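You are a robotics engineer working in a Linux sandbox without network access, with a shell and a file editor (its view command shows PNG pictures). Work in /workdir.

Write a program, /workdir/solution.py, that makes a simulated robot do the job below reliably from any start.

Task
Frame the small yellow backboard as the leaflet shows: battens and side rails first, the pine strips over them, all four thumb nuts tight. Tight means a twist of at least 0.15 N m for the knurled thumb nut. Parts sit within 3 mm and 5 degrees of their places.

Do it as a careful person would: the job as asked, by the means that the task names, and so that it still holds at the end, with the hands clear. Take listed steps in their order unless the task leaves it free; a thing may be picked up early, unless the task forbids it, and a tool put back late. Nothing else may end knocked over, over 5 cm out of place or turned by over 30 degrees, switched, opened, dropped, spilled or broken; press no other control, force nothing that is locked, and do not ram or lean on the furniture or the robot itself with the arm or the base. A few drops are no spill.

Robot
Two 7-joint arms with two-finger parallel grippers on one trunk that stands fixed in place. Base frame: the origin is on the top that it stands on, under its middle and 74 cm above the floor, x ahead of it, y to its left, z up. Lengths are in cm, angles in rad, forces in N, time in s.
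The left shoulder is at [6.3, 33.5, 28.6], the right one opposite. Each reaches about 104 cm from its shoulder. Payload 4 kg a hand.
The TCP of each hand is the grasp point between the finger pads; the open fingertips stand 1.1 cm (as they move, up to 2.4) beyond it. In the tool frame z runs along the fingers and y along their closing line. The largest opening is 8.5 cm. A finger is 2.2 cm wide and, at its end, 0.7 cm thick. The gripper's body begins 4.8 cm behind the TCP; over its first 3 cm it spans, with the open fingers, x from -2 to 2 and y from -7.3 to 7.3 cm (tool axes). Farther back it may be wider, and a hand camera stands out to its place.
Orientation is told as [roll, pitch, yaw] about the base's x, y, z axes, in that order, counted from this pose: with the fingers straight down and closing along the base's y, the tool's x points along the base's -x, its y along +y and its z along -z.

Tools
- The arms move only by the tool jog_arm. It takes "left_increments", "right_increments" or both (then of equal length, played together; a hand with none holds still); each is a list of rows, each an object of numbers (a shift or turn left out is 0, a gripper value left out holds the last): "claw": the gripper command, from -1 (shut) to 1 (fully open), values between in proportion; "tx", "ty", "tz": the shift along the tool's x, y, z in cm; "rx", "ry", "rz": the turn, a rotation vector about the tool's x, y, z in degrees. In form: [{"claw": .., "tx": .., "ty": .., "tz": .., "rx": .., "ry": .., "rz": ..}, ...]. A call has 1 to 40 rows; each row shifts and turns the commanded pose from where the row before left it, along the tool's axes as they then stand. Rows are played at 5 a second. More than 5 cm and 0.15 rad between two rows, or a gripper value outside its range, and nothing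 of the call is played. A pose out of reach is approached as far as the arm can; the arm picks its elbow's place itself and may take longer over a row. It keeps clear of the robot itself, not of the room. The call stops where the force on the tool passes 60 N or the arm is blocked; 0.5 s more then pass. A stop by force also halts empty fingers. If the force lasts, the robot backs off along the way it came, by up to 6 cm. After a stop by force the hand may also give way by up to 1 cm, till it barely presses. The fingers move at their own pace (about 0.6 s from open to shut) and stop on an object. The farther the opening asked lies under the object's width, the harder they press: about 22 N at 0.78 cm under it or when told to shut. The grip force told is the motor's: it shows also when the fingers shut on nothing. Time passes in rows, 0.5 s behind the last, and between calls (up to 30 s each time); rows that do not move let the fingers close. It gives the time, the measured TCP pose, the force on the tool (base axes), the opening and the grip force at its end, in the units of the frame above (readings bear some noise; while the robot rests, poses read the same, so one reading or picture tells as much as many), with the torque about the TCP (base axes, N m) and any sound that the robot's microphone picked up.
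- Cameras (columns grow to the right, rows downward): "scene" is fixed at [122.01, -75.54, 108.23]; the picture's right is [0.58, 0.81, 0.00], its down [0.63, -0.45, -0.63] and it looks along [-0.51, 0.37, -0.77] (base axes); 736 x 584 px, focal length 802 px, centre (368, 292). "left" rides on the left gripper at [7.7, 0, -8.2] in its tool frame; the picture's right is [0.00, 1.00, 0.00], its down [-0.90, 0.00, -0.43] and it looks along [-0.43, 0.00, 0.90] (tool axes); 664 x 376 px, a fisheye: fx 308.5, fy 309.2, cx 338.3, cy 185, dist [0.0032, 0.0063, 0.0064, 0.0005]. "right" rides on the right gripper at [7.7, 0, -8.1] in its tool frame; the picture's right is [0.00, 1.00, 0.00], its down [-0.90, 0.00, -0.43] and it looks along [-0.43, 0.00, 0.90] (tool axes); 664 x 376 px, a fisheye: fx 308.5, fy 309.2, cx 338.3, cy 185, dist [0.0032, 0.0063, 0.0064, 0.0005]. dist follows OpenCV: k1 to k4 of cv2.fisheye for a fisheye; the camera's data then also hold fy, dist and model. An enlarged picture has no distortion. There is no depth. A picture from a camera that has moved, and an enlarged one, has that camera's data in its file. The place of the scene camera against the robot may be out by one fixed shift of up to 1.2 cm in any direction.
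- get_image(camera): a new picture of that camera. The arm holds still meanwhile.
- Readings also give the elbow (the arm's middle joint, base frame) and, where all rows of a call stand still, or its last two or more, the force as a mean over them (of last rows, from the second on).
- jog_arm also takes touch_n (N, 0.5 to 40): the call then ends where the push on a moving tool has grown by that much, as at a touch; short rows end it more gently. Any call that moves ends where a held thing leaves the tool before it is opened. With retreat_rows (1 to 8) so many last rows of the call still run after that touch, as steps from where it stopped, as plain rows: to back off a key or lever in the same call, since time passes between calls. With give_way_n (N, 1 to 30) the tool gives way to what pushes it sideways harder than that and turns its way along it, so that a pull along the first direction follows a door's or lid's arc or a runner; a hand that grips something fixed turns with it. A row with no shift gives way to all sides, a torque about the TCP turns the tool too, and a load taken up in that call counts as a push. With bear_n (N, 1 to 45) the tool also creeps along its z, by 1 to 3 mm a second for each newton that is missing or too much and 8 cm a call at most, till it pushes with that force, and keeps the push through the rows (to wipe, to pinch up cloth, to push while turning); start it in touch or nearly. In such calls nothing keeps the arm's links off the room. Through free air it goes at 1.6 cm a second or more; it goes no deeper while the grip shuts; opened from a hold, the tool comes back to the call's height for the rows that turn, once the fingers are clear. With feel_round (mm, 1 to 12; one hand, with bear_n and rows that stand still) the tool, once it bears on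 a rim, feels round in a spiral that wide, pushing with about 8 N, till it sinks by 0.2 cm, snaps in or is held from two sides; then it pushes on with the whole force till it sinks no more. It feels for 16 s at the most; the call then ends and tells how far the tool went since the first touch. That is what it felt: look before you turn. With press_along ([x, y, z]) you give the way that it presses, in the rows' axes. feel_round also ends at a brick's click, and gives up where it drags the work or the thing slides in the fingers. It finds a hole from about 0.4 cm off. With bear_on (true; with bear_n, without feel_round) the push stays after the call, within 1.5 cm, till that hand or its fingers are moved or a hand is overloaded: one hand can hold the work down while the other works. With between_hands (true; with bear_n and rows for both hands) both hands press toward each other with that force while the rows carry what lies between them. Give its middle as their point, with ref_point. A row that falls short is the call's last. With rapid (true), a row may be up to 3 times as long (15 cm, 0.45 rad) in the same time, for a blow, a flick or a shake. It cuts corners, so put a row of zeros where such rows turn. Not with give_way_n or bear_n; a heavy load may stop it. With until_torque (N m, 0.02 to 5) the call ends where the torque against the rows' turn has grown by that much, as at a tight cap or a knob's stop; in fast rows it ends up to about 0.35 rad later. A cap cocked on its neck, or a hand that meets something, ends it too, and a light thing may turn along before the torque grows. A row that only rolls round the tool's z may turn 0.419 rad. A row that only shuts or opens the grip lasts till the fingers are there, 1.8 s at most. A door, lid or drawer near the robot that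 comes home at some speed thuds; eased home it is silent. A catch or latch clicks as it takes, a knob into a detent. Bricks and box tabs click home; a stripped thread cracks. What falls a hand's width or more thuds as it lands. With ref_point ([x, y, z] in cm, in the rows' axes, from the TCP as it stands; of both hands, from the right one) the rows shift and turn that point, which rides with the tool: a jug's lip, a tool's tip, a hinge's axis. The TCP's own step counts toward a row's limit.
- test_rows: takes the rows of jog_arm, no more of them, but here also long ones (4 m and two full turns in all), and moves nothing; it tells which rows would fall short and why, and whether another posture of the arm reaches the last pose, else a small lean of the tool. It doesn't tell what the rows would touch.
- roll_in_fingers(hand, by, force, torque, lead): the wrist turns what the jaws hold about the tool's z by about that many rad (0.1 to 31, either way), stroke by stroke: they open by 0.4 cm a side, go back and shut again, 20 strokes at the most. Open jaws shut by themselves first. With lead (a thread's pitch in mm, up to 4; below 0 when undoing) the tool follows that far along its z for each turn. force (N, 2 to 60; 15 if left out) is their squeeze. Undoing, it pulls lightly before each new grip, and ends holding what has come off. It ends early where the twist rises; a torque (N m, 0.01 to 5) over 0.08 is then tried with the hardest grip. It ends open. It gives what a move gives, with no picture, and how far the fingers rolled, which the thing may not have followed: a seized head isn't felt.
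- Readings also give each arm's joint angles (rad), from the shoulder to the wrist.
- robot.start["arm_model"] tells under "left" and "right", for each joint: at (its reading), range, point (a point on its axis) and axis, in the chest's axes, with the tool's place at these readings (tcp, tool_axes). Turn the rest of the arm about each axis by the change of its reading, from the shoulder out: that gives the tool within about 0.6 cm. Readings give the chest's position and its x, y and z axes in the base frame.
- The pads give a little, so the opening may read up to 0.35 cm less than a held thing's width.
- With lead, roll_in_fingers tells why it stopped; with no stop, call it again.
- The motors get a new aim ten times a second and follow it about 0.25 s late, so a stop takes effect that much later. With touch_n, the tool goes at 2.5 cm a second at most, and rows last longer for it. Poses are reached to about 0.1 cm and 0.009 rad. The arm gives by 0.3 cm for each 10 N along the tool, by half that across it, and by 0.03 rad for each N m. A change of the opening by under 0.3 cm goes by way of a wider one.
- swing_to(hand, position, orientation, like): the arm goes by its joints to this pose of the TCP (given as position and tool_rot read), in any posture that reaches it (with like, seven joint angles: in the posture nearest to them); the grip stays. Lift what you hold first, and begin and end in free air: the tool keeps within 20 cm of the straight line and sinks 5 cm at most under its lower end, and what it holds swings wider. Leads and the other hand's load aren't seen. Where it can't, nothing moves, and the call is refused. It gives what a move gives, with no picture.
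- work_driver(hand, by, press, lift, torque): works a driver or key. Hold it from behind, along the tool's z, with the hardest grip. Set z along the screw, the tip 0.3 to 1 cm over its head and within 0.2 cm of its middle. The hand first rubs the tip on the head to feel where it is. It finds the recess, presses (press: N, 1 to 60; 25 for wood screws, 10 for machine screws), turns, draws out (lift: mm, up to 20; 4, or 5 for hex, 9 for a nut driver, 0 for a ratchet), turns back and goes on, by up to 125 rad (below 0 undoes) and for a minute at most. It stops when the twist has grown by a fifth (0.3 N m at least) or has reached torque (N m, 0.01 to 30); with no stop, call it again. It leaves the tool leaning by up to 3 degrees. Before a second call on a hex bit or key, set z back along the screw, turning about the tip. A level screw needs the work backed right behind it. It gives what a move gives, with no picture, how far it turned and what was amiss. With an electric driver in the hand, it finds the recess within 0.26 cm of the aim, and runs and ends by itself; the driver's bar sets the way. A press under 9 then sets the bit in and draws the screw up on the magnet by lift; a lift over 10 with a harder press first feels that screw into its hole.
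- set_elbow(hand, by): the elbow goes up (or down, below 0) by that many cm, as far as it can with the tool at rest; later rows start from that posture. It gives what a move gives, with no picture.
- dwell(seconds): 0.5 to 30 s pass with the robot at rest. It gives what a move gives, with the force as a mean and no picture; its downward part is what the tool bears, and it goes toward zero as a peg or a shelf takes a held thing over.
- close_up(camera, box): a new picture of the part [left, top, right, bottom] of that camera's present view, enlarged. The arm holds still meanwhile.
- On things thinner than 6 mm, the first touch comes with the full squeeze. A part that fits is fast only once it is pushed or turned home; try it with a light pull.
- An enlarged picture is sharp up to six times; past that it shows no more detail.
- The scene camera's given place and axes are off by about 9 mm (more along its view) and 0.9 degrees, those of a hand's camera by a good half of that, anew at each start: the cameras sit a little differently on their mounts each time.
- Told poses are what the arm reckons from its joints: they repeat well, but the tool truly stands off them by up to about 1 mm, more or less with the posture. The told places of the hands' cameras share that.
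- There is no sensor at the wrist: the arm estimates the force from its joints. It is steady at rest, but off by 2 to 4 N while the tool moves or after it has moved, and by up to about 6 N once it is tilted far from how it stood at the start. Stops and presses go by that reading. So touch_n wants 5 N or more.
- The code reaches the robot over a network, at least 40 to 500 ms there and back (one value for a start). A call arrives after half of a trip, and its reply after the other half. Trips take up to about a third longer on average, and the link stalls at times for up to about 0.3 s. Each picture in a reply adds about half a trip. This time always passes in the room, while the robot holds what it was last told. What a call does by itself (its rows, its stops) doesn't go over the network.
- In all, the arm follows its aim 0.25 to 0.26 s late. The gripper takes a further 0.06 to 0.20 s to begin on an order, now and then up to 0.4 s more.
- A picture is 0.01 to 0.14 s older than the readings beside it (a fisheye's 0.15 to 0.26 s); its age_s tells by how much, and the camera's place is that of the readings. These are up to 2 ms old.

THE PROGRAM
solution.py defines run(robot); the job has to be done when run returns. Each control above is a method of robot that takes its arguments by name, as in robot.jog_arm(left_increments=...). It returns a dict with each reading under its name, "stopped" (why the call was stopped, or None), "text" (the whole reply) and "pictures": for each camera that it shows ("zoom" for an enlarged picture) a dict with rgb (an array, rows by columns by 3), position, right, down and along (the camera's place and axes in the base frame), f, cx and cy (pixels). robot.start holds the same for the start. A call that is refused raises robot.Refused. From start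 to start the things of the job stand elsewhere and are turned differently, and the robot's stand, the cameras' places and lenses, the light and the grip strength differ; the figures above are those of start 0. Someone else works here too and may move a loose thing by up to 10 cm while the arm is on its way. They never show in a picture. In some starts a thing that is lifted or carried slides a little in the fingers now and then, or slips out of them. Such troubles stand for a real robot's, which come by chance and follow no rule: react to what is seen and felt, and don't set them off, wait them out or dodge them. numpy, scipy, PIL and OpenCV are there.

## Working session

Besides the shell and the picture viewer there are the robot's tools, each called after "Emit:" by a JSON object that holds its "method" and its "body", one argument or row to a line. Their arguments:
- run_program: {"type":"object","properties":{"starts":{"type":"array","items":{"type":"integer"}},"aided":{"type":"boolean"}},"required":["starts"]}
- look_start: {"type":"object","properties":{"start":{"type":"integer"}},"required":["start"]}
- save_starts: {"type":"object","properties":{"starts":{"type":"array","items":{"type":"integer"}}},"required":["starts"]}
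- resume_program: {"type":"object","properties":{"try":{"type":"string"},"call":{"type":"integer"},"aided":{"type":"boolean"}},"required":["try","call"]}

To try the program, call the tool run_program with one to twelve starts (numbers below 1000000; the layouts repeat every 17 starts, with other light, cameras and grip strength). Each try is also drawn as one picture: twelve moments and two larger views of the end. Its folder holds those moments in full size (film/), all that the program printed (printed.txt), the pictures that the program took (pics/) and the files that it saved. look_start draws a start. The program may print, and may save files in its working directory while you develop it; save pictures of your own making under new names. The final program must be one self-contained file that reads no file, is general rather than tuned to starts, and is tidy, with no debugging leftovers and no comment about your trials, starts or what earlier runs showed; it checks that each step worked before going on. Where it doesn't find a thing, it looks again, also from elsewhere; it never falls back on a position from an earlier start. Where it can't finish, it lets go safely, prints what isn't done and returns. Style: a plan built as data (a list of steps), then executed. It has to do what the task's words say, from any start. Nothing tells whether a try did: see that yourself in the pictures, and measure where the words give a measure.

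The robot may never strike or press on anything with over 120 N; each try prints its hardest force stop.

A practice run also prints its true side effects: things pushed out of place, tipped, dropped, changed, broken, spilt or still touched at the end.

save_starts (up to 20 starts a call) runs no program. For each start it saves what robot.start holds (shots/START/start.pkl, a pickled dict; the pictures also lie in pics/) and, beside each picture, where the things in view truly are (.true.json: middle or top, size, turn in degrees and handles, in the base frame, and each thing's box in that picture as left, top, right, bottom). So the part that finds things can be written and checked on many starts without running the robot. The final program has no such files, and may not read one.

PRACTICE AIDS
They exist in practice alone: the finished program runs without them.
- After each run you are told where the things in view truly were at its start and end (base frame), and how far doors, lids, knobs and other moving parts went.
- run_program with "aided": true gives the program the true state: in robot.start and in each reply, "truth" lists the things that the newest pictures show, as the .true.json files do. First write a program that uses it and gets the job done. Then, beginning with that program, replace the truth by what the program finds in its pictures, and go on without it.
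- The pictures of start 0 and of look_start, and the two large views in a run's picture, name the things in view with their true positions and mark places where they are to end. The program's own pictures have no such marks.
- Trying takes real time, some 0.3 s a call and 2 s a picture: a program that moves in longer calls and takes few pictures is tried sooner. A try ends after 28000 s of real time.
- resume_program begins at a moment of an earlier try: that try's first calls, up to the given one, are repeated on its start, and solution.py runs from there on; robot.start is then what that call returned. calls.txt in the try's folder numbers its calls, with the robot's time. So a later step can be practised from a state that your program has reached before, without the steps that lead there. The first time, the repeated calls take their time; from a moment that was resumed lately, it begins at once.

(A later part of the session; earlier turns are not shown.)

```bash
cd /workdir; sed -n 1,330p src/g_job.py
```

```text
# ---------------------------------------------------------------- the job

# Where the camera stands to look the table over: place, yaw, lean, roll.
SURVEY = [((52, -28, 38), 90, 0, 0), ((41, -20, 43), 180, -9, 0), ((29, -8, 40), 270, 0, -11), ((52, -7, 36), 270, 0, 0),
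          ((58, -21, 43), 180, 10, 0), ((85, -19, 43), 190, 22, 0), ((80, -30, 40), 130, 25, 0)]
HOME, HOME_JOINTS = [52, -26, 30], [0.15, 0.45, 0, 1.4, 0, 1.3, -1.7]
MIDDLE = (55, -20)  # where there is room to turn a held bar
ATTEMPTS = 10
GUARD = 9.0         # the push (N) that ends a move which should touch nothing
TIGHT = 0.28        # the twist (N m) that the nuts get
PITCH = 1.0         # of their thread (mm)
STUD = Shape()
STUD.rods.append((0, 0, 0.3, -0.95, -0.15))
STUD.add_circle(np.zeros(3), 0.2, 1, ROUND, 16)


def viewpoint(place, yaw, lean=0, roll=0):
    return drawn_in(tool_pose(place, yaw, lean, roll) @ frame(place=-CAMERA))


def slot(step):
    """A part's place in the backboard's frame."""
    return shift(step.x, step.y, step.z) @ turn('z', step.turn)


def engagement(step):
    """How far over its place a part first meets its pegs."""
    kind = KINDS[step.kind]
    return (STUD_TOP if kind.stud_holes or step.kind == 'nut' else DOWEL_TOP) - step.z + kind.size[2] / 2


def handiest(poses, yaw=130):
    """The pose that leaves the last joint most room, with the camera away from the leaflet."""
    return min(poses, key=lambda pose: abs(posture(pose)[0, 3] - yaw))


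def upright(place):
    """The tool straight down at a place, turned so that the wrist has a whole stroke before it."""
    return handiest([tool_pose(place, yaw) for yaw in range(0, 360, 5)], 160)


class Job:
    def __init__(self, robot):
        self.hand = Hand(robot)
        self.board = self.work_board = None
        self.loose, self.done = [], []
        self.part = self.held = self.width = None   # the part in the hand, its pose there, its width

    # ---- what stands where

    def supports(self):
        return Boxes([TABLE] + (self.work_board.boxes() + self.board.boxes()[:1] if self.work_board else []))

    def obstacles(self, but=None, extra=()):
        """The pegs, the parts, the rest of the robot, and the slope where the leaflet stands."""
        if self.work_board is None:
            return Boxes([*ROBOT, LEFT_HAND])
        leaflet = (self.work_board.pose @ shift(y=WORK_BOARD_SIZE[1] / 2 + 3.5) @ turn('x', -18) @ shift(0, 6, 13),
                   np.array([30.0, 6.0, 15.0]))
        boxes = [box for part in self.loose if part is not but for box in part.boxes()[:4]]
        return Boxes([*boxes, *self.board.boxes()[1:], *ROBOT, LEFT_HAND, leaflet, *extra])

    def occluders(self, but=None):
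        things = [thing for thing in self.loose + [self.board] if thing is not but and thing.score > 0]
        return [box for thing in things for box in thing.boxes()] + ROBOT

    def missing(self):
        kinds = [step.kind for step in PLAN if step.action == 'fit' and step not in self.done]
        for part in self.loose + ([self.part] if self.hand.holding else []):
            if part.score > 0 and part.kind in kinds:
                kinds.remove(part.kind)
        return kinds

    def rest(self, part, views):
        """Moves the part along the line of sight till it touches the surface that it is nearest to."""
        lowest = apply(part.pose, part_points(part))[:, 2].min()
        if not self.lay_level(part, views) and lowest < FACE + 0.45:
            floor = min((0, WORK_BOARD_SIZE[2], FACE), key=lambda height: abs(height - lowest))
            sight = part.place - np.mean([view.pose[:3, 3] for view in views], axis=0)
            part.pose = frame(place=sight * (floor - lowest) / sight[2]) @ part.pose

    def lay_level(self, part, views):
        """Lays the part's pose level on what is under it; returns whether the views agree with that."""
        _, width, height = KINDS[part.kind].size
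        if tilt(part.pose) < 35:
            roll = 180 * (part.kind == 'nut' and part.pose[2, 2] < 0)
        elif tilt(part.pose) > 70 and part.kind != 'nut':
            roll, height = 90, width
        else:
            return False
        lying = apply(part.pose, part.shape.core)
        floor = 0.0
        for board, size in ((self.work_board, WORK_BOARD_SIZE), (self.board, BACKBOARD_SIZE)):
            beyond = (abs(apply(invert(board.pose), lying)[:, :2]) - np.array(size[:2]) / 2).max(axis=1)
            if beyond[len(beyond) // 2] < 0:
                floor = board.place[2]
            elif beyond.min() < 1.0:
                return False
        eye = views[-1].pose[:3, 3]
        place = eye + (part.place - eye) * (floor + height / 2 - eye[2]) / (part.place[2] - eye[2])
        level = Thing(part.kind, part.shape, frame(place=place) @ turn('z', heading(part.pose)) @ turn('x', roll))
        freedom = np.array([3, 0.04, 3, 0.002, 0.3, 0.002]) if roll == 90 else LEVEL * (1, 1, 2, 1, 1, 1)
        if fit(level, views, FINE, freedom, self.occluders(part)) > part.score - 0.05:
            part.pose, part.score = level.pose, level.score
        return part.pose is level.pose

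    def search(self, views, height=2.3):
        """Seeks the missing parts in the views; each one found replaces a doubted one."""
        known = [part for part in self.loose if part.score > 0]
        found = find_parts(views, self.missing(), known, self.board, height) if self.missing() else []
        for part in found:
            doubted = [old for old in self.loose if old.score == 0 and old.kind == part.kind]
            if doubted:
                self.loose.remove(min(doubted, key=lambda old: norm(old.place - part.place)))
            self.loose.append(part)
            self.rest(part, views)
        return found

    def recheck(self, parts, views):
        """Measures the parts anew, and doubts those that are no longer where they were."""
        for part in parts:
            others = self.occluders(part)
            steady, free = Thing(part.kind, part.shape, part.pose), Thing(part.kind, part.shape, part.pose)
            fit(steady, views, COARSE[2:], STEADY, others)
            fit(steady, views, FINE[2:], LOOSE * (1, 1, 1, 0.4, 0.4, 1), others)
            fit(free, views, COARSE, LOOSE * (1, 1, 1, 0.4, 0.4, 1), others)
            fresh = steady if steady.score > free.score - 0.03 else free
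            if fresh.score > FOUND + 0.1:
                part.pose, part.score = fresh.pose, fresh.score
                self.rest(part, views)
            else:
                part.score = 0

    def survey(self, attempt=0):
        """Looks the whole table over, at each attempt from other places, and finds everything anew."""
        aside = (0, 0, 0) if attempt == 0 else (attempt % 3 * 1.5, 2 * (-1) ** attempt, -2)
        twist = 12 * (-1) ** attempt * (attempt > 0)
        views = []
        for place, yaw, lean, roll in SURVEY:
            self.travel(viewpoint(np.add(place, aside), yaw + twist, lean, roll), WIDE_OPEN)
            views.append(self.hand.look(WIDE))
        if self.board is None:
            self.calibrate(views)
        elif not self.refit_board(views):
            self.find_board(views)
        self.work_board = self.work_board or find_work_board(views, self.board.boxes() + ROBOT)
        if self.work_board is None:
            raise Setback('the work board was not found')
        self.loose = []
        for height in (2.3, 3.5, 4.8, 6.0, 7.2):
            self.search(views, height)
        if not self.done:
            fit_mount([self.board] + [part for part in self.loose if tilt(part.pose) < 0.5], views, self.hand.mount)

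    def calibrate(self, views):
        """Finds the backboard, and from several sightings of it, how the camera really sits."""
        sightings = {}
        for error in (0, -1, 1, -2, 2):
            for view in views:
                board = view not in sightings and find_backboard(view, BACKBOARD, [FACE + error])
                if board and board.score > 0.68:
                    sightings[view] = board
            if len(sightings) >= 3:
                break
        if len(sightings) < 2:
            raise Setback('the backboard was not found')
        self.board = agree(list(sightings.items()), self.hand.mount)
        rate(self.board, views)

    def refit_board(self, views):
        board = Thing('backboard', self.board.shape, self.board.pose)
        if fit(board, views, COARSE, LEVEL * (1, 1, 3, 1, 1, 1), self.occluders(self.board)) > FOUND:
            self.board = board
        return self.board is board

    def find_board(self, views):
        boards = [find_backboard(view, self.board.shape, FACE + np.array([0, 1.8, 3.0])) for view in views]
        boards = [board for board in boards if board]
        if not boards:
            raise Setback('the backboard was not found')
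        best = max(boards, key=lambda board: board.score)
        level = shift(*best.place[:2], FACE) @ turn('z', heading(best.pose))
        self.board.pose = nearest_twin(level, self.board.pose)
        self.refit_board(views)

    def overlook(self):
        """Measures the backboard from above, and seeks it if it has been moved."""
        yaw = np.clip(heading(self.hand.pose @ DOWN) % 360, 80, 280)
        place = self.board.place + (0, 0, 33) + 9 * tool_pose((0, 0, 0), yaw)[:3, 0]
        self.travel(viewpoint(place, yaw), None if self.hand.holding else WIDE_OPEN)
        view = self.hand.look(WIDE)
        if self.hand.holding:
            view.gripper += self.part.shape.boxes_at(self.hand.pose @ self.held)
        if not self.refit_board([view]):
            self.find_board([view])
        return view

    def sight(self, step):
        """The step's part if it is on its pegs, and how far its highest end stands over its place."""
        nut = step.kind == 'nut'
        view = self.overlook() if step.action == 'fit' else None
        place = self.board.pose @ slot(step)
        if nut:
            self.travel(upright(place[:3, 3]) @ shift(-1.5, 0, -6.5), WIDE_OPEN)
            view = self.hand.look(CLOSE)
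        stances = [(0, 0), (0.6, 0)] if nut else [(0, 0), (-1.2, 0), (0.8, -3), (0.8, 3), (engagement(step), 0)]
        tries = [Thing(step.kind, SHAPES[step.kind], place @ shift(z=z) @ turn('y', pitch)) for z, pitch in stances]
        for part in tries:
            if fit(part, [view], COARSE[1:], LOOSE * (1, 1, 1, 0.1, 0.2, 0.3), self.occluders()) > 0.85:
                break
        part = max(tries, key=lambda part: part.score)
        error = to_twist(invert(place) @ part.pose)
        if part.score < 0.6 or norm(error[:2]) > 0.7 or error[2] < -0.5 or norm(error[3:]) > 0.2:
            return None, None
        return part, error[2] + abs(error[4]) * KINDS[step.kind].size[0] / 2

    # ---- moving about

    def route(self, goal, opening):
        """Poses that lead to the goal clear of everything, no higher over things than it takes."""
        start = self.hand.pose
        points = gripper_points(round(max(self.hand.opening, opening or 0), 1))[::2]
        if self.hand.holding:
            points = np.vstack([points, apply(self.held, part_points(self.part))])
        around = self.supports(), self.obstacles()

        def room(pose):
            return min(boxes.clearance(apply(pose, points)) for boxes in around)

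        def is_clear(first, last):
            count = int(5 + norm(last[:3, 3] - first[:3, 3]) / 1.5 + abs(np.diff(posture([first, last])[:, 3])[0]) / 6)
            return all(room(pose) > need for pose in between(first, last, np.linspace(0, 1, count)))

        need = min(1.0, room(start) - 0.1, room(goal) - 0.1)
        for rise, round_about in sorted(itertools.product((0, 1.5, 3, 4.5, 6, 8, 11, 15, 20), (0, 5)), key=sum):
            height = min(start[2, 3], goal[2, 3]) + rise
            poses = [drawn_in(shift(z=height - pose[2, 3]) @ pose) if height > pose[2, 3] + 0.01 else pose
                     for pose in (start, goal)]
            if round_about:
                poses[1:1] = [frame(pose[:3, :3], (*MIDDLE, pose[2, 3])) for pose in poses]
            if in_reach(poses[1:-1]).all() and all(map(is_clear, poses, poses[1:])):
                return [pose for pose in poses if pose is not start and pose is not goal] + [goal]
        raise Setback('there is no clear way for the hand')

    def travel(self, goal, opening=None):
        hand = self.hand
        hand.lift_elbow()
        hand.move(*self.route(goal, opening), opening=opening)
        if 0.6 < norm(hand.pose[:3, 3] - goal[:3, 3]) < 4.0:
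            hand.move(goal)
        if norm(hand.pose[:3, 3] - goal[:3, 3]) > 2.0:
            raise Setback('the arm fell short')

    def swing_home(self):
        self.hand.call('swing_to', hand='right', position=HOME, orientation=[0, 0, np.pi / 2], like=HOME_JOINTS)

    def go_home(self):
        """Brings the empty hand high over the work, with the arm in its usual posture."""
        hand = self.hand
        with contextlib.suppress(Setback):
            self.travel(tool_pose(HOME, 90), WIDE_OPEN)
        if hand.pose[2, 3] < HOME[2] - 2:
            hand.rise(HOME[2] - hand.pose[2, 3], step=3)
        self.swing_home()

    def get_ready(self):
        """Parks the left hand high up beside the leaflet and brings the right one over the work."""
        hand = self.hand
        hand.call('jog_arm', **{
            side + '_increments': [{'tz': float(hand.pose_of(side)[2, 3] - height) / 8}] * 8
            for side, height in (('left', 40), ('right', 38))})
        left = hand.pose_of('left')
        way = left[:3, :3].T @ (LEFT_PARK - left[:3, 3])
        count = int(norm(way) / 4) + 1
        hand.call('jog_arm', left_increments=[dict(zip(('tx', 'ty', 'tz'), map(float, way / count)))] * count)
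        self.swing_home()

    def free_hand(self):
        """Lays down what the hand holds, and draws it up from the work."""
        hand = self.hand
        if hand.holding:
            self.set_down()
        elif hand.pose[2, 3] < 12:
            hand.let_go(max(hand.opening, 3.4))
            hand.move(approach(hand.pose, 5), step=1.5)

    # ---- taking a part

    def grasps(self, part):
        return plan_grasps(part, self.supports(), self.obstacles(part), self.hand.pose)

    def grasp_for(self, part):
        for grasp in itertools.islice(self.grasps(part), 25):
            if self.hand.can_follow(lookout(grasp.pose), approach(grasp.pose, 3), grasp.pose):
                return grasp
        return None

    def choose(self, step):
        """The part of the step's kind that is handiest to take."""
        place = apply(self.board.pose, (step.x, step.y, 0))
        parts = [part for part in self.loose if part.kind == step.kind and part.score > 0]
        if not parts:
            raise Setback(f'no {step.kind} is in sight')
        return min(parts, key=lambda part: next((grasp.cost for grasp in self.grasps(part)), 99)
                   + norm(part.place - place) / 30)

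    def look_closely(self, part, pose):
        """Measures the part from over a grasp pose; returns it, or the one found in its stead."""
        self.travel(lookout(pose), WIDE_OPEN)
        views = [self.hand.look(TALL)]
        if part.kind == 'nut' and tilt(part.pose) > 8:
            pivot = frame(place=part.place)
            twists = (-70, 70) if posture(pose)[0, 3] > 180 else (70, -70)
            others = [shift(z=4) @ pivot @ turn('z', twist) @ invert(pivot) @ lookout(pose) for twist in twists]
            for other in [other for other in others if in_reach(other)[0]][:1]:
                self.travel(other)
                views.append(self.hand.look(TALL))
        near = [other for other in self.loose if other is part
                or other.score > 0 and Boxes(other.boxes()).clearance([part.place]) < 5
                and views[0].shows(apply(other.pose, other.shape.core)).mean() > 0.7]
        self.recheck(near, views)
        for other in [part] + self.search(views):
            if other.kind == part.kind and other.score > 0:
                return other
        raise Setback(f'the {part.kind} is no longer where it was')

    def drag(self, part, pose, way):
        """Sets the shut fingers on top of the part and draws it along."""
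        hand = self.hand
```

```bash
cd /workdir; sed -n 330,640p src/g_job.py
```

```text
        hand = self.hand
        self.travel(shift(z=1.5) @ pose, 0.0)
        hand.move(shift(z=-0.5) @ pose, step=0.4, touch_n=5.0)
        poses = [frame(place=share * way) @ hand.pose for share in np.linspace(0, 1, 2 + int(norm(way) / 0.3))]
        hand.jog(rows_through(poses), bear_n=6.0, press_along=(-hand.pose[2, :3]).tolist())
        hand.rise(3.0)
        part.pose = frame(place=way) @ part.pose

    def size_up(self, part):
        """Looks closely at the part, and makes room round it if need be; returns it and its grasp."""
        looked_from = None
        for _ in range(9):
            grasp = self.grasp_for(part)
            drag = None if grasp else plan_drag(part, self.work_board, self.supports(), self.obstacles(part))
            if not (grasp or drag):
                break
            pose = grasp.pose if grasp else drag[0]
            if looked_from is None or norm(looked_from[:3, 3] - pose[:3, 3]) > 5:
                looked_from, part = pose, self.look_closely(part, pose)
            elif grasp:
                return part, grasp
            else:
                self.drag(part, *drag)
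                looked_from = None
        raise Setback(f'there is no way to take the {part.kind}')

    def pick(self, part):
        """Takes the part, lifts it, and looks how it lies in the fingers."""
        hand = self.hand
        part, grasp = self.size_up(part)
        self.travel(approach(grasp.pose, 3.0), grasp.opening)
        hand.settle(approach(grasp.pose, 3.0), 0, 0.08 if part.kind == 'nut' else 0.15)
        if hand.move(grasp.pose, step=0.6, touch_n=GUARD) and hand.pose[2, 3] > grasp.pose[2, 3] + 0.4:
            raise Setback(f'the fingers met something on the way to the {part.kind}')
        self.held = invert(hand.pose) @ grasp.pose @ grasp.held
        hand.pinch(retreat(grasp.opening) > 0)
        if hand.opening < grasp.width - 0.6:
            raise Setback(f'the fingers missed the {part.kind}')
        self.loose.remove(part)
        self.part, self.width, hand.holding = part, grasp.width, True
        hand.rise(1.2, step=0.3)
        hand.rise(1.8, step=0.8)
        self.measure_held(hand.look(CLOSE if part.kind == 'nut' else TALL))

    def measure_held(self, view):
        """Finds the part in the fingers again, in case it has slid; returns it if it is seen."""
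        kind, tool = self.part.kind, self.hand.pose
        if self.hand.opening < 0.6:
            self.hand.holding = False
            raise Setback(f'the {kind} slipped out of the fingers')
        if kind == 'nut':
            freedom = np.array([0.4, 0.4, 0.3, 0.1, 0.1, 0.01])
            starts = [move @ self.held for move in (np.eye(4), shift(-0.5), shift(0.5), shift(z=0.5))]
            starts += [frame(place=self.held[:3, 3]) @ turn('y', pitch) @ frame(self.held[:3, :3])
                       for pitch in (-20, 20, -45, 45)]
        else:
            freedom = np.array([0.6, 0.15, 0.4, 0.02, 0.08, 0.02])
            starts = [turn('y', pitch) @ self.held for pitch in (0, -10, 10)]
            starts += [self.held @ shift(slide) for slide in sorted(np.r_[-10:0, 1:11], key=abs)]
        tries = []
        for start in starts:
            part = Thing(kind, self.part.shape.without(END), tool @ start)
            if fit(part, [view], COARSE[1:] + FINE[-1:], freedom) > 0.8 and not tries:
                break
            tries.append(part)
        else:
            part = max(tries, key=lambda part: rate(Thing(kind, self.part.shape, part.pose), [view]) + part.score
                       - 0.03 * norm(part.place - tries[0].place))
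        if part.score < 0.6:
            return None
        self.held = invert(tool) @ part.pose
        return part

    def set_down(self):
        """Lays the held part flat on a free spot of the work board."""
        hand, part = self.hand, self.part
        obstacles = self.obstacles(extra=self.board.boxes()[:1])
        landings = plan_landings(part, self.held, self.width, self.work_board, obstacles, hand.pose)
        pose = next((pose for pose in itertools.islice(landings, 0, 200, 10)
                     if hand.can_follow(shift(z=3) @ pose, pose)), None)
        if pose is None:
            raise Setback(f'there is no room to lay the {part.kind} down')
        self.travel(shift(z=2.5) @ pose)
        hand.move(pose, step=0.5, touch_n=6.0)
        lying = hand.pose @ self.held
        hand.let_go(hand.opening + 1.4)
        hand.move(hand.pose @ shift(z=-3.0), shift(z=2) @ hand.pose @ shift(z=-3.0), step=1.0)
        part.pose = shift(*lying[:2, 3], WORK_BOARD_SIZE[2] + KINDS[part.kind].size[2] / 2) @ turn('z', heading(lying))
        self.loose.append(part)

    def take(self, step):
        """Ends with a part for the step in the hand, gripped fit to be put in its place."""
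        self.pick(self.choose(step))
        for _ in range(4):
            if is_handy(self.part, self.held):
                return
            self.set_down()
            self.pick(self.part)
        raise Setback(f'the {step.kind} does not come to lie flat')

    # ---- putting a part in its place

    def seats(self, step):
        """The tool's poses that hold the part in its place, one for each way round."""
        place = self.board.pose @ slot(step)
        held = self.held if self.held[2, 2] < 0 else self.held @ turn('x', 180)
        return [place @ turn('z', angle) @ invert(held) for angle in range(0, 360, 5 if step.kind == 'nut' else 180)]

    def line_up(self, step):
        """Looks at the held part and its pegs in one picture; returns the tool's pose for its place."""
        hand, nut = self.hand, step.kind == 'nut'
        rise = STUD_TOP + 1.0 - step.z + KINDS[step.kind].size[2] / 2
        for _ in range(3):
            inward = self.board.pose[:3, :3] @ np.array([-step.x, -step.y, 0]) / np.hypot(step.x, step.y)
            seat = handiest(self.seats(step), 160 if nut else 130)
            self.travel(frame(place=(0, 0, rise) + (-1.8 * seat[:3, 0] if nut else 3.6 * inward)) @ seat)
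            view = hand.look(CLOSE if nut else TALL)
            part = self.measure_held(view)
            if part is None or not is_handy(part, self.held):
                raise Setback(f'the {step.kind} has shifted in the fingers')
            if nut:
                expected = self.board.pose @ shift(step.x, step.y, STUD_TOP)
                thing = Thing('stud', STUD, expected)
                fit(thing, [view], FINE, np.array([0.3, 0.3, 0.03, 0.002, 0.002, 0.01]), part.boxes())
            else:
                expected = self.board.pose
                thing = Thing('backboard', self.board.shape, expected)
                fit(thing, [view], COARSE[2:], np.array([0.3, 0.3, 0.1, 0.002, 0.002, 0.004]),
                    part.boxes() + self.occluders(self.board))
            self.last=thing
            if thing.score > (0.2 if nut else 0.4) and norm(thing.place - expected[:3, 3]) < 0.4:
                seat = max(self.seats(step), key=lambda pose: pose[:3, 0] @ seat[:3, 0])
                return thing.pose @ invert(expected) @ seat
            self.overlook()
        raise Setback('the pegs are not seen where they should be')

    def hover(self, step, lever, tolerance):
        """Brings the held part just over its pegs; returns the tool's height for its place."""
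        hand, seat = self.hand, self.line_up(step)
        above = shift(z=engagement(step) + 0.4) @ seat
        hand.move(shift(z=hand.pose[2, 3] - above[2, 3]) @ above, above, step=0.8)
        hand.settle(above, lever, tolerance)
        return seat[2, 3]

    def press_home(self, step, floor):
        """Pushes the held bar down till the tool is at this height; returns whether it is on its pegs.

        A bar that goes between two others is shaken lengthwise while its ends pass their edges.
        """
        hand, kind = self.hand, KINDS[step.kind]
        along = (self.board.pose @ slot(step))[:3, 0]
        for _ in range(3):
            gap, sways, poses = hand.pose[2, 3] - floor, itertools.cycle((0.3, 0, -0.3, 0)), [hand.pose]
            height = gap
            while height > -0.2:
                between_edges = kind.stud_holes is None and abs(height - kind.size[2]) < 0.4
                height -= 0.07 if between_edges else 0.3
                poses.append(frame(place=between_edges * next(sways) * along + (0, 0, height - gap)) @ poses[0])
            hand.jog(rows_through(poses), touch_n=15.0)
            if hand.pose[2, 3] - floor > 0.3:
                hand.bear_down(18.0, 8, feel_round=3.0)
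            if hand.pose[2, 3] - floor < 0.3:
                break
        return hand.pose[2, 3] - floor < engagement(step) - 0.45

    def release(self):
        self.hand.let_go(3.9)
        self.hand.rise(4.0)

    def slide_on(self, step):
        """Pushes the held bar down over its pegs and lets go of it."""
        kind = KINDS[step.kind]
        for _ in range(3):
            if self.press_home(step, self.hover(step, kind.stud_holes or kind.dowel_holes, 0.06)):
                return self.release()
            self.hand.rise(1.2, step=0.5)
        raise Setback(f'the {step.kind} does not go over its pegs')

    def press_again(self, step, bar):
        """Grips a bar that hangs on its pegs and pushes it down."""
        hand = self.hand
        reach = TIP + 0.4 - KINDS[step.kind].size[2] / 2
        pose = handiest([tool_pose(bar.place + (0, 0, reach), heading(bar.pose) + half) for half in (0, 180)])
        self.travel(shift(z=4) @ pose, 4.4)
        hand.move(pose, step=0.6, touch_n=GUARD)
        hand.pinch(False)
        self.press_home(step, hand.pose[2, 3] - bar.place[2] + self.board.place[2] + step.z)
        self.release()

    def run_down(self, step):
        """Turns the nut between the fingers down its stud till it is tight, and lets go of it."""
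        hand = self.hand
        hand.holding = False
        for _ in range(6):
            tight = hand.call('roll_in_fingers', hand='right', by=31, force=15, torque=TIGHT, lead=PITCH)
            if hand.opening < 2.6:
                hand.let_go(3.6)
                hand.unwind()
                break
            hand.unwind()
            if tight:
                return self.release()
            hand.lift_elbow()
            hand.move(tool_pose((*hand.pose[:2, 3], self.board.place[2] + step.z + TIP - 0.1),
                                heading(hand.pose @ DOWN)), step=0.5)
        raise Setback('the nut does not get tight')

    def screw_on(self, step):
        """Sets the held nut on its stud and turns it down."""
        hand = self.hand
        for _ in range(3):
            floor = self.hover(step, 0, 0.04)
            hand.bear_down(5.0, 6)
            if hand.pose[2, 3] - floor > engagement(step) - 0.15:
                hand.bear_down(8.0, 5, feel_round=3.0)
            if 0.3 < hand.pose[2, 3] - floor < engagement(step) - 0.15:
                return self.run_down(step)
            hand.rise(floor + engagement(step) + 1.0 - hand.pose[2, 3], step=0.5)
        raise Setback('the nut does not go onto its stud')

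    def tighten(self, step, nut):
        """Grips a nut that is on its stud and turns it on."""
        pose = upright(nut.place + (0, 0, TIP - 0.3))
        self.travel(shift(z=2.5) @ pose, 4.2)
        self.hand.settle(shift(z=2.5) @ pose, 0, 0.1)
        self.hand.move(pose, step=0.6, touch_n=GUARD)
        self.run_down(step)

    # ---- the steps

    def carry_out(self, step, attempt):
        """One attempt at a step.  After a failed one, the part may be anywhere, in its place too."""
        nut, part = step.kind == 'nut', None
        if attempt:
            self.free_hand()
            self.go_home()
        if step.action == 'tighten':
            if attempt:
                self.overlook()
            part, _ = self.sight(step)
            if part is None:
                raise Setback('the nut is not on its stud')
            self.tighten(step, part)
        else:
            if attempt and self.work_board:
                part, _ = self.sight(step)
            if part is None:
                if attempt or self.work_board is None:
                    self.survey(attempt)
                self.take(step)
                (self.screw_on if nut else self.slide_on)(step)
        for _ in range(3):
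            part, gap = self.sight(step)
            if part is None:
                break
            if gap < (0.2 if nut else 0.65):
                return
            (self.tighten if nut else self.press_again)(step, part)
        raise Setback(f'the {step.kind} does not sit in its place')

    def see_to(self, step):
        """Tries a step till it has worked; returns whether it has."""
        for attempt in range(ATTEMPTS):
            try:
                self.carry_out(step, attempt)
            except Setback as setback:
                print(f'{step.action} {step.kind}: {setback}')
                continue
            if step.action == 'fit':
                self.board.shape = self.board.shape.joined(SHAPES[step.kind], slot(step))
            self.done.append(step)
            return True
        return False

    def withdraw(self):
        """Leaves the hand empty and clear of the work."""
        for _ in range(3):
            try:
                self.free_hand()
                return self.go_home()
            except Setback as setback:
                print(f'withdrawing: {setback}')


def run(robot):
    job = Job(robot)
    try:
        job.get_ready()
        all(job.see_to(step) for step in PLAN)
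    except Setback as setback:
        print(f'getting ready: {setback}')
    job.withdraw()
    left = [f'{step.action} {step.kind}' for step in PLAN if step not in job.done]
    print('Not done: ' + ', '.join(left) if left else 'The backboard is framed and all four nuts are tight.')
```

```bash
cd /workdir; cat src/c_vision.py src/d_find.py
```

```text
# ---------------------------------------------------------------- fitting shapes to pictures

Match = namedtuple('Match', 'points seen normals targets weights sorts')
LOOSE = np.array([1.0, 1.0, 1.0, 0.3, 0.3, 0.3])
LEVEL = np.array([3.0, 3.0, 0.02, 0.002, 0.002, 0.3])
STEADY = np.array([0.05, 0.05, 0.05, 0.002, 0.002, 0.002])
MOUNT_ERROR = np.array([0.6, 0.6, 0.6, 0.015, 0.015, 0.015])
COARSE, FINE = (0.8, 0.6, 0.4, 0.25, 0.15, 0.1), (0.3, 0.2, 0.1, 0.06)


class View:
    """An enlarged picture of the hand camera.  `mount` corrects the camera's told pose."""

    def __init__(self, picture, tool, opening, mount):
        left, _, right = np.linalg.svd(np.column_stack([picture[k] for k in ('right', 'down', 'along')]))
        self.told = frame(left @ right, picture['position'])
        self.mount, self.tool = mount, tool
        self.focal, self.centre = picture['f'], np.array([picture['cx'], picture['cy']]) - 0.5
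        self.tone = np.log(picture['rgb'].astype(np.float32) + 30)
        self.gripper = [(tool @ pose, half + 0.12) for pose, half in gripper_boxes(opening)[:-2]]
        self.blurred = {}

    @property
    def pose(self):
        return self.told @ self.mount

    def pixels(self, seen):
        return self.centre + self.focal * seen[:, :2] / np.maximum(seen[:, 2:], 0.1)

    def inside(self, pixels, margin):
        return ((pixels > margin) & (pixels < np.array(self.tone.shape[1::-1]) - 1 - margin)).all(axis=1)

    def shows(self, points, margin=5):
        points = np.atleast_2d(points)
        pixels = self.pixels(apply(invert(self.pose), points))
        return self.inside(pixels, margin) & ~Boxes(self.gripper).hide(self.pose[:3, 3], points)

    def sample(self, level, pixels):
        if level not in self.blurred:
            self.blurred[level] = cv2.GaussianBlur(self.tone, (0, 0), 0.7 * level)
        return cv2.remap(self.blurred[level], pixels.astype(np.float32), None, cv2.INTER_LINEAR,
                         borderMode=cv2.BORDER_REPLICATE)

    def match(self, thing, reach, others=()):
        """Seeks an edge in the picture within reach of each visible edge point of the thing."""
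        camera = self.pose
        points, tangents, sorts = thing.shape.outline(apply(invert(thing.pose), camera[:3, 3]))
        relative = invert(camera) @ thing.pose
        seen = apply(relative, points)
        pixels = self.pixels(seen)
        along = self.pixels(apply(relative, points + 0.01 * tangents)) - pixels
        length = np.linalg.norm(along, axis=1) + 1e-9
        keep = (seen[:, 2] > 2) & self.inside(pixels, 4) & (length * seen[:, 2] > 0.002 * self.focal)
        if keep.any():
            keep[keep] = ~Boxes(self.gripper + thing.boxes() + list(others)).hide(
                camera[:3, 3], apply(thing.pose, points[keep]))
        if keep.sum() < 6:
            return None
        points, seen, pixels, sorts = points[keep], seen[keep], pixels[keep], sorts[keep]
        along = along[keep] / length[keep, None]
        normals = np.c_[-along[:, 1], along[:, 0]]
        span = np.maximum(2.0, reach * self.focal / seen[:, 2])
        span[sorts == HOLE] = np.minimum(span, 0.4 * self.focal / seen[:, 2])[sorts == HOLE]
        level = int(2 ** np.clip(np.round(np.log2(np.median(span) / 6)), 0, 4))
        steps = np.linspace(-1, 1, 25)
        grid = pixels[:, None] + (steps * span[:, None])[..., None] * normals[:, None]
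        across, lengthwise = (
            np.linalg.norm(self.sample(level, grid + level * d[:, None])
                           - self.sample(level, grid - level * d[:, None]), axis=2)
            for d in (normals, along))
        contrast = across - 0.6 * lengthwise
        before, here, after = across[:, :-2], across[:, 1:-1], across[:, 2:]
        firm = np.clip(contrast[:, 1:-1], 0, None) * ((here > before) & (here >= after))
        best = (np.sqrt(firm) * np.exp(-0.7 * steps[1:-1] ** 2)).argmax(axis=1)
        before, here, after, firm = (a[np.arange(len(best)), best] for a in (before, here, after, firm))
        finer = np.clip(0.5 * (after - before) / np.maximum(2 * here - before - after, 1e-6), -0.5, 0.5)
        offsets = (steps[best + 1] + finer / 12) * span
        weights = firm ** 2 / (firm ** 2 + 0.07 ** 2)
        return Match(points, seen, normals, pixels + offsets[:, None] * normals, weights, sorts)

    def errors(self, match, pose):
        """How far (cm) each matched point lies off its edge, and how that grows as it moves."""
        seen = apply(invert(self.pose) @ pose, match.points)
        depth = match.seen[:, 2]
        errors = ((self.pixels(seen) - match.targets) * match.normals).sum(1) * depth / self.focal
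        slopes = np.c_[match.normals, -(match.normals * seen[:, :2]).sum(1) / seen[:, 2]]
        return errors, slopes, seen


def adjust(entries, reach, mount=None):
    """Least-squares steps that bring things, and the mount if given, to their matched edges.

    An entry holds a thing, its (view, match) pairs, its expected pose and its freedom about that.
    """
    for _ in range(2):
        strength = np.concatenate([freedom for *_, freedom in entries] + [MOUNT_ERROR]) ** -2.0
        drift = [to_twist(invert(prior) @ thing.pose) for thing, _, prior, _ in entries]
        drift.append(np.zeros(6) if mount is None else to_twist(mount))
        matrix, vector = np.diag(strength), strength * np.concatenate(drift)
        for i, (thing, matches, _, _) in enumerate(entries):
            columns = np.r_[6 * i:6 * i + 6, -6:0]
            for view, match in matches:
                if match is None:
                    continue
                errors, slopes, seen = view.errors(match, thing.pose)
                own = slopes @ (invert(view.pose) @ thing.pose)[:3, :3]
                camera = -np.c_[slopes, np.cross(seen, slopes)] * (mount is not None)
                rows = np.c_[own, np.cross(match.points, own), camera]
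                noise = np.maximum(0.5 * reach, 0.7 * seen[:, 2] / view.focal)
                weights = match.weights / (noise ** 2 + 2 * errors ** 2) / 2
                matrix[np.ix_(columns, columns)] += rows.T @ (weights[:, None] * rows)
                vector[columns] += rows.T @ (weights * errors)
        steps = -np.linalg.solve(matrix, vector).reshape(-1, 6)
        for (thing, *_), step in zip(entries, steps):
            thing.pose = thing.pose @ from_twist(step)
        if mount is not None:
            mount[:] = mount @ from_twist(steps[-1])


def fit(thing, views, reaches, freedom=LOOSE, others=()):
    """Moves the thing until its edges meet those in the views, and returns its score.

    `freedom` tells how far it may be expected to be from where it began, in its own axes.
    """
    prior = thing.pose
    for reach in reaches:
        adjust([(thing, [(view, view.match(thing, reach, others)) for view in views], prior, freedom)], reach)
    return rate(thing, views, others)


def fit_mount(things, views, mount):
    """Refines the camera's mount together with level things that several views show."""
    priors = [thing.pose for thing in things]
    for reach in FINE:
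        adjust([(thing, [(view, view.match(thing, reach)) for view in views], prior, LEVEL)
                for thing, prior in zip(things, priors)], reach, mount)


def support(thing, views, others=()):
    """For each sort of edge: the share that the views bear out, and how many points they show."""
    found, shown = np.zeros(4), np.zeros(4)
    for view in views:
        match = view.match(thing, 0.15, others)
        if match is not None:
            errors = view.errors(match, thing.pose)[0]
            close = np.exp(-(errors / (0.05 + 1.0 * match.seen[:, 2] / view.focal)) ** 2)
            found += np.bincount(match.sorts, match.weights * close, 4)
            shown += np.bincount(match.sorts, minlength=4)
    return found / np.maximum(shown, 1), shown


def rate(thing, views, others=()):
    """Scores a thing from 0 to 1; every sort of edge has to be there, and enough of it in view."""
    shares, shown = support(thing, views, others)
    weights = np.minimum(shown / (30, 7, 12, 20), 1)
    mean = np.exp((weights * np.log(shares + 0.02)).sum() / max(weights.sum(), 1e-9))
    thing.score = float(mean * min(1.0, weights.sum() / 1.8))
    return thing.score


# ---------------------------------------------------------------- finding things

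CORNER, EXTENT, CELL = np.array([-8.0, -42.0]), (126, 48), 0.1     # the part of the table that is searched
FOUND, SURE = 0.5, 0.75
FACE = WORK_BOARD_SIZE[2] + BACKBOARD_SIZE[2]


def ring(image, radius):
    """The image read at ten places round each of its pixels."""
    angles = np.arange(10) * np.pi / 5
    return [np.roll(image, (round(radius / CELL * np.cos(a)), round(radius / CELL * np.sin(a))), (0, 1))
            for a in angles]


def peaks(image, least, radius, most):
    """Value, column and row of the highest local maxima."""
    rows, columns = np.nonzero((image >= least) & (image == cv2.dilate(image, np.ones((2 * radius + 1,) * 2))))
    return sorted(zip(image[rows, columns], columns, rows), reverse=True)[:most]


class Chart:
    """A view redrawn from straight above, as if all that it shows lay at one height."""

    def __init__(self, view, height):
        self.view, self.height, self.floor = view, height, height - 1.8
        size = (round(EXTENT[0] / CELL), round(EXTENT[1] / CELL))
        cells = np.stack(np.meshgrid(np.arange(EXTENT[0]), np.arange(EXTENT[1])), -1).reshape(-1, 2)
        shown = view.shows(np.c_[CORNER + cells + 0.5, np.full(len(cells), height)])
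        self.shown = cv2.resize(shown.reshape(EXTENT[::-1]).astype(np.float32), size)
        lens = np.array([[view.focal, 0, view.centre[0]], [0, view.focal, view.centre[1]], [0, 0, 1]])
        plane = np.array([[CELL, 0, CORNER[0]], [0, CELL, CORNER[1]], [0, 0, height], [0, 0, 1]])
        self.tone = cv2.warpPerspective(view.tone, lens @ invert(view.pose)[:3] @ plane, size,
                                        flags=cv2.INTER_LINEAR | cv2.WARP_INVERSE_MAP,
                                        borderMode=cv2.BORDER_REPLICATE)
        grey = cv2.GaussianBlur(cv2.transform(self.tone, np.full((1, 3), 1 / 3)), (0, 0), 1.2)
        self.holes = (np.min(ring(grey, 0.8), axis=0) - grey) * self.shown

    def point(self, spot, height):
        """Where the sight line through a spot of the chart is at this height."""
        eye = self.view.pose[:3, 3]
        ray = np.r_[spot, self.height] - eye
        return eye + ray * (height - eye[2]) / ray[2]

    def is_free(self, spot, boxes):
        return not covered(self.point(spot, self.height - 0.6)[None], self.view, boxes)

    def lines(self):
        """At half the resolution: edge strength, its two parts by doubled angle, and dark holes."""
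        smooth = cv2.GaussianBlur(self.tone, (0, 0), 1.0)
        dx, dy = (cv2.Sobel(smooth, -1, *order, scale=0.25) for order in ((1, 0), (0, 1)))
        thin = cv2.Canny((1000 * dx).astype(np.int16), (1000 * dy).astype(np.int16), 15, 25, L2gradient=True)
        xx, yy, xy = (cv2.transform(product, np.ones((1, 3))) for product in (dx * dx, dy * dy, dx * dy))
        gain = 4.5 * self.shown * (thin > 0) / (xx + yy + 0.065 ** 2)
        maps = cv2.GaussianBlur(cv2.merge([gain * (xx + yy), gain * (xx - yy), gain * 2 * xy]), (0, 0), 1.8)
        holes = cv2.dilate(np.clip(self.holes / 0.25, 0, 1), np.ones((5, 5)))
        return np.dstack([maps, holes])[::2, ::2]

    def nut_spots(self):
        """Small brass-coloured patches, and dark holes in anything yellowish or bright."""
        yellow = cv2.GaussianBlur(self.tone[..., 1] - self.tone[..., 2], (0, 0), 5)
        patches = (yellow - np.sort(ring(yellow, 2.3), axis=0)[-3]) * self.shown
        bright = cv2.GaussianBlur(self.tone[..., 1], (0, 0), 5) > np.log(225)
        holes = self.holes * ((yellow > 0.35) | bright)
        return [(is_hole, CORNER + CELL * np.array(spot[1:]))
                for is_hole, spots in ((True, peaks(holes, 0.2, 8, 30)), (False, peaks(patches, 0.12, 12, 10)))
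                for spot in spots]


def rectangles(lines, templates, most):
    """For each (length, width, hole offsets): the best few (score, middle, heading) in the lines."""
    cell = 2 * CELL
    left, top, width, height = cv2.boundingRect((lines[..., 0] > 0.1).astype(np.uint8))
    half = np.array([width, height]) / 2 + 10
    found = [[] for _ in templates]
    for angle in np.arange(0, 180, 1.5):
        axes = turn('z', angle)[:2, :2]
        size = (2 * np.abs(axes.T) @ half).astype(int)
        back = np.c_[axes, (left + width / 2, top + height / 2) - axes @ size / 2]
        strength, cos, sin, holes = cv2.split(
            cv2.warpAffine(lines, back, tuple(size), flags=cv2.INTER_LINEAR | cv2.WARP_INVERSE_MAP))
        aligned = cv2.addWeighted(cos, 2.5 * np.cos(np.radians(2 * angle)), sin, 2.5 * np.sin(np.radians(2 * angle)), 0)
        sides, ends = (np.clip(part - 1.5 * strength, 0, 1) for part in (-aligned, aligned))
        best = cv2.blur(sides, (70, 1)).max(axis=1)
        for hits, (length, breadth, offsets) in zip(found, templates):
            gap, reach = round(breadth / cell), round(length / 2 / cell)
            rows = np.nonzero(best[gap:] * best[:-gap] > 0.2)[0]
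            if len(rows) == 0:
                continue
            first, second = (cv2.blur(sides[rows + step], (2 * reach + 1, 1)) for step in (0, gap))
            end = np.mean([ends[rows + round(share * gap)] for share in np.linspace(0.15, 0.85, 7)], axis=0)
            end = cv2.dilate(end, np.ones((1, 3)))
            terms = [np.sqrt(np.abs(first * second))] * 2 + [(np.roll(end, reach, 1) + np.roll(end, -reach, 1)) / 2]
            if offsets:
                terms.append(np.mean([np.roll(holes[rows + gap // 2], round(x / cell), 1) for x in offsets], axis=0))
            hits += [(score, CORNER + cell * (back @ (x, rows[y] + gap / 2, 1)), angle)
                     for score, x, y in peaks(np.mean(terms, axis=0), 0.4, 1, 3 * most)]
    return [distinct(hits, most) for hits in found]


def distinct(hits, most):
    kept = []
    for hit in sorted(hits, key=lambda hit: -hit[0]):
        if len(kept) < most and all(norm(hit[1] - other[1]) > 1.0 for other in kept):
            kept.append(hit)
    return kept


def find_backboard(view, shape, heights):
    """The backboard, if the view shows its outline at one of the heights."""
    best = Thing('backboard', shape, np.eye(4))
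    for height in heights:
        chart = Chart(view, height)
        for _, middle, angle in rectangles(chart.lines(), [(*BACKBOARD_SIZE[:2], ())], 3)[0]:
            board = Thing('backboard', shape, shift(*chart.point(middle, height)[:2], FACE) @ turn('z', angle))
            if fit(board, [view], COARSE, np.array([2, 2, 0.7, 0.015, 0.015, 0.2])) > best.score:
                best = board
    return best if best.score > FOUND else None


def agree(sightings, mount):
    """Fits the camera's mount so that all sightings of the backboard agree, and returns the board."""
    first = sightings[0][1]
    prior = shift(*first.place[:2], FACE) @ turn('z', heading(first.pose))
    board, matches = Thing('backboard', BACKBOARD, prior), []
    for view, seen in sightings:
        seen.pose = nearest_twin(seen.pose, prior)
        matches.append((view, view.match(seen, 0.15)))
    for reach in (2.0, 0.5):
        adjust([(board, matches, prior, LEVEL)], reach, mount)
    fit_mount([board], [view for view, _ in sightings], mount)
    return board


def find_work_board(views, others):
    """The rectangle of the work board's size that is greyest within its rim."""
    charts = [Chart(view, WORK_BOARD_SIZE[2]) for view in views]
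    lines = np.array([chart.lines() for chart in charts])
    lines = np.take_along_axis(lines, lines[..., 0].argmax(axis=0)[None, ..., None], axis=0)[0]
    warmth = sum((chart.tone[..., 0] - chart.tone[..., 2]) * chart.shown for chart in charts)
    warmth /= sum(chart.shown for chart in charts) + 1e-6
    rim = np.linspace(-1, 1, 20)[:, None] * (0, WORK_BOARD_SIZE[1] / 2, 0)

    def contrast(pose):
        inner, outer = (
            cv2.remap(warmth, np.float32([(apply(pose, rim + (end * (WORK_BOARD_SIZE[0] / 2 + step), 0, 0))[:, :2]
                                           - CORNER) / CELL for end in (-1, 1)]), None, cv2.INTER_LINEAR)
            for step in (-0.8, 0.8))
        return np.median(outer - inner, axis=1).min()

    poses = [shift(*middle, WORK_BOARD_SIZE[2]) @ turn('z', angle) @ shift(x)
             for _, middle, angle in rectangles(lines, [(*WORK_BOARD_SIZE[:2], ())], 2)[0]
             for x in np.arange(-30, 30, 0.5)]
    boards = [Thing('work board', WORK_BOARD, pose) for pose in sorted(poses, key=contrast)[-3:]]
    boards = [board for board in boards if fit(board, views, COARSE, LEVEL, others) > 0.6 * FOUND]
    return max(boards, key=lambda board: board.score, default=None)


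Guess = namedtuple('Guess', 'score kind chart middle heading roll')


def outline_guesses(chart, kinds):
    """Bars that lie flat or on their sides, wherever the chart has such a rectangle."""
    templates, cases = [], []
    for name in kinds:
        kind = KINDS[name]
        length, width, height = kind.size
        offsets = [sign * x for x in (kind.dowel_holes, kind.stud_holes) if x for sign in (-1, 1)]
        templates += [(length, width, offsets), (length, height, ())]
        cases += [(name, 0), (name, 90)]
    return [Guess(score - roll / 600, name, chart, middle, angle, roll)
            for (name, roll), hits in zip(cases, rectangles(chart.lines(), templates, 6))
            for score, middle, angle in hits]


def hole_guesses(chart, kinds, taken):
    """Bars wherever two dark spots outside the taken boxes lie as far apart as their dowel holes."""
    spots = [(value, CORNER + CELL * np.array(spot)) for value, *spot in peaks(chart.holes, 0.1, 8, 50)]
    spots = [(value, spot) for value, spot in spots if chart.is_free(spot, taken)]
    return [Guess(0.3 + min(first, second), name, chart, (a + b) / 2, np.degrees(np.arctan2(*(b - a)[::-1])), 0)
            for (first, a), (second, b) in itertools.combinations(spots, 2) for name in kinds
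            if abs(norm(b - a) / (2 * KINDS[name].dowel_holes) - 1.01) < 0.07]


def guessed_bar(guess, roll, aside=0.0):
    """The bar, rolled so far, whose upper face has its middle where the guess has it."""
    _, width, height = KINDS[guess.kind].size
    stance = turn('z', guess.heading) @ shift(y=aside) @ turn('x', roll)
    face = stance[:3, 1] * width / 2 if roll == 90 else stance[:3, 2] * height / 2
    middle = guess.chart.point(guess.middle, guess.chart.floor + 2 * face[2]) - face
    return Thing(guess.kind, SHAPES[guess.kind], frame(place=middle) @ stance)


def best_bar(guess, thorough, views, others):
    stances = [(guess.roll, 0)]
    if thorough:
        stances = [(roll, 0) for roll in (0, -25, 25, -60, 60)] + [(90, y) for y in (-1.4, -0.7, 0, 0.7, 1.4)]
    tries = [guessed_bar(guess, roll, aside) for roll, aside in stances]
    for bar in tries:
        fit(bar, [guess.chart.view], COARSE[:5], LOOSE, others)
    bar = max(tries, key=lambda bar: bar.score)
    if bar.score > 0.6 * FOUND:
        fit(bar, views, COARSE[2:], LOOSE, others)
    return bar


def best_nut(chart, spot, is_hole, views, others):
    """The nut that fits best at a spot of a chart: flat either way up, leaning, or on its rim."""
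    stances = [(0, 0), (180, 0)] + [(lean, angle) for lean in (45, 90) for angle in range(0, 360, 45)]
    freedom, tries = np.array([0.7, 0.7, 0.7, 0.3, 0.3, 0.01]), []
    for lean, angle in stances:
        stance = turn('z', angle) @ turn('x', lean)
        face = 0.6 * is_hole * stance[:3, 2] * np.sign(stance[:3, 2] @ (chart.view.pose[:3, 3] - (*spot, 0)))
        nut = Thing('nut', SHAPES['nut'], frame(place=chart.point(spot, chart.floor + 0.8 + face[2]) - face) @ stance)
        fit(nut, [chart.view], COARSE[2:5], freedom, others)
        tries.append(nut)
        if nut.score > SURE and lean == 0:
            break
    tries = sorted(tries, key=lambda nut: -nut.score)[:4]
    for nut in tries:
        fit(nut, views, COARSE[1:], freedom, others)
    return max(tries, key=lambda nut: nut.score)


def covered(points, view, boxes):
    """Whether the view shows most of the points in or behind the boxes, or, if low, in front of them."""
    eye = view.pose[:3, 3]
    ends = np.where(points[:, 2:] > 3.3, points[:, 2:] - 0.2, 0)
    return Boxes(boxes).hide(eye, eye + (points - eye) * (eye[2] - ends) / (eye[2] - points[:, 2:])).mean() > 0.45


def find_parts(views, wanted, known, backboard, height):
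    """Finds the wanted kinds of parts, each as often as it is listed, apart from the known ones.

    Their tops are sought at about the given height.
    """
    charts = [Chart(view, height) for view in views]
    taken = [box for part in known for box in part.boxes()] + backboard.boxes()[1:]
    wanted, found = list(wanted), []

    def is_new(part, view):
        return part.kind in wanted and not covered(apply(part.pose, part.shape.core), view, taken)

    def is_plain(part):
        core = apply(part.pose, part.shape.core)
        return -0.2 < part.place[2] < 9 and np.any([view.shows(core) for view in views], axis=0).mean() > 0.6

    def take(candidates, least):
        for part, view in sorted(candidates, key=lambda pair: -pair[0].score):
            if part.score > least and part not in found and is_new(part, view) and is_plain(part):
                wanted.remove(part.kind)
                found.append(part)
                taken.extend(part.boxes())

    def kinds():
        return sorted(set(wanted) - {'nut'})

    bars, guesses = [], [guess for chart in charts if kinds() for guess in outline_guesses(chart, kinds())]
    for thorough in (False, True):
        if thorough:
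            guesses += [guess for chart in charts if kinds() for guess in hole_guesses(chart, kinds(), taken)]
        tried = 0
        for guess in sorted(guesses, key=lambda guess: -guess.score):
            if tried < 30 and is_new(guessed_bar(guess, guess.roll), guess.chart.view):
                bar = best_bar(guess, thorough, views, taken)
                bars.append((bar, guess.chart.view))
                tried += bar.score < SURE
                take(bars[-1:], SURE if thorough or tilt(bar.pose) < 30 else 1)
    take(bars, FOUND)
    nuts = []
    spots = [(is_hole, spot, chart) for chart in charts if 'nut' in wanted for is_hole, spot in chart.nut_spots()]
    for is_hole, spot, chart in sorted(spots, key=lambda entry: entry[0]):
        if 'nut' in wanted and chart.is_free(spot, taken):
            nuts.append((best_nut(chart, spot, is_hole, views, taken), chart.view))
            take(nuts[-1:], SURE)
    take(nuts, FOUND)
    return found
```

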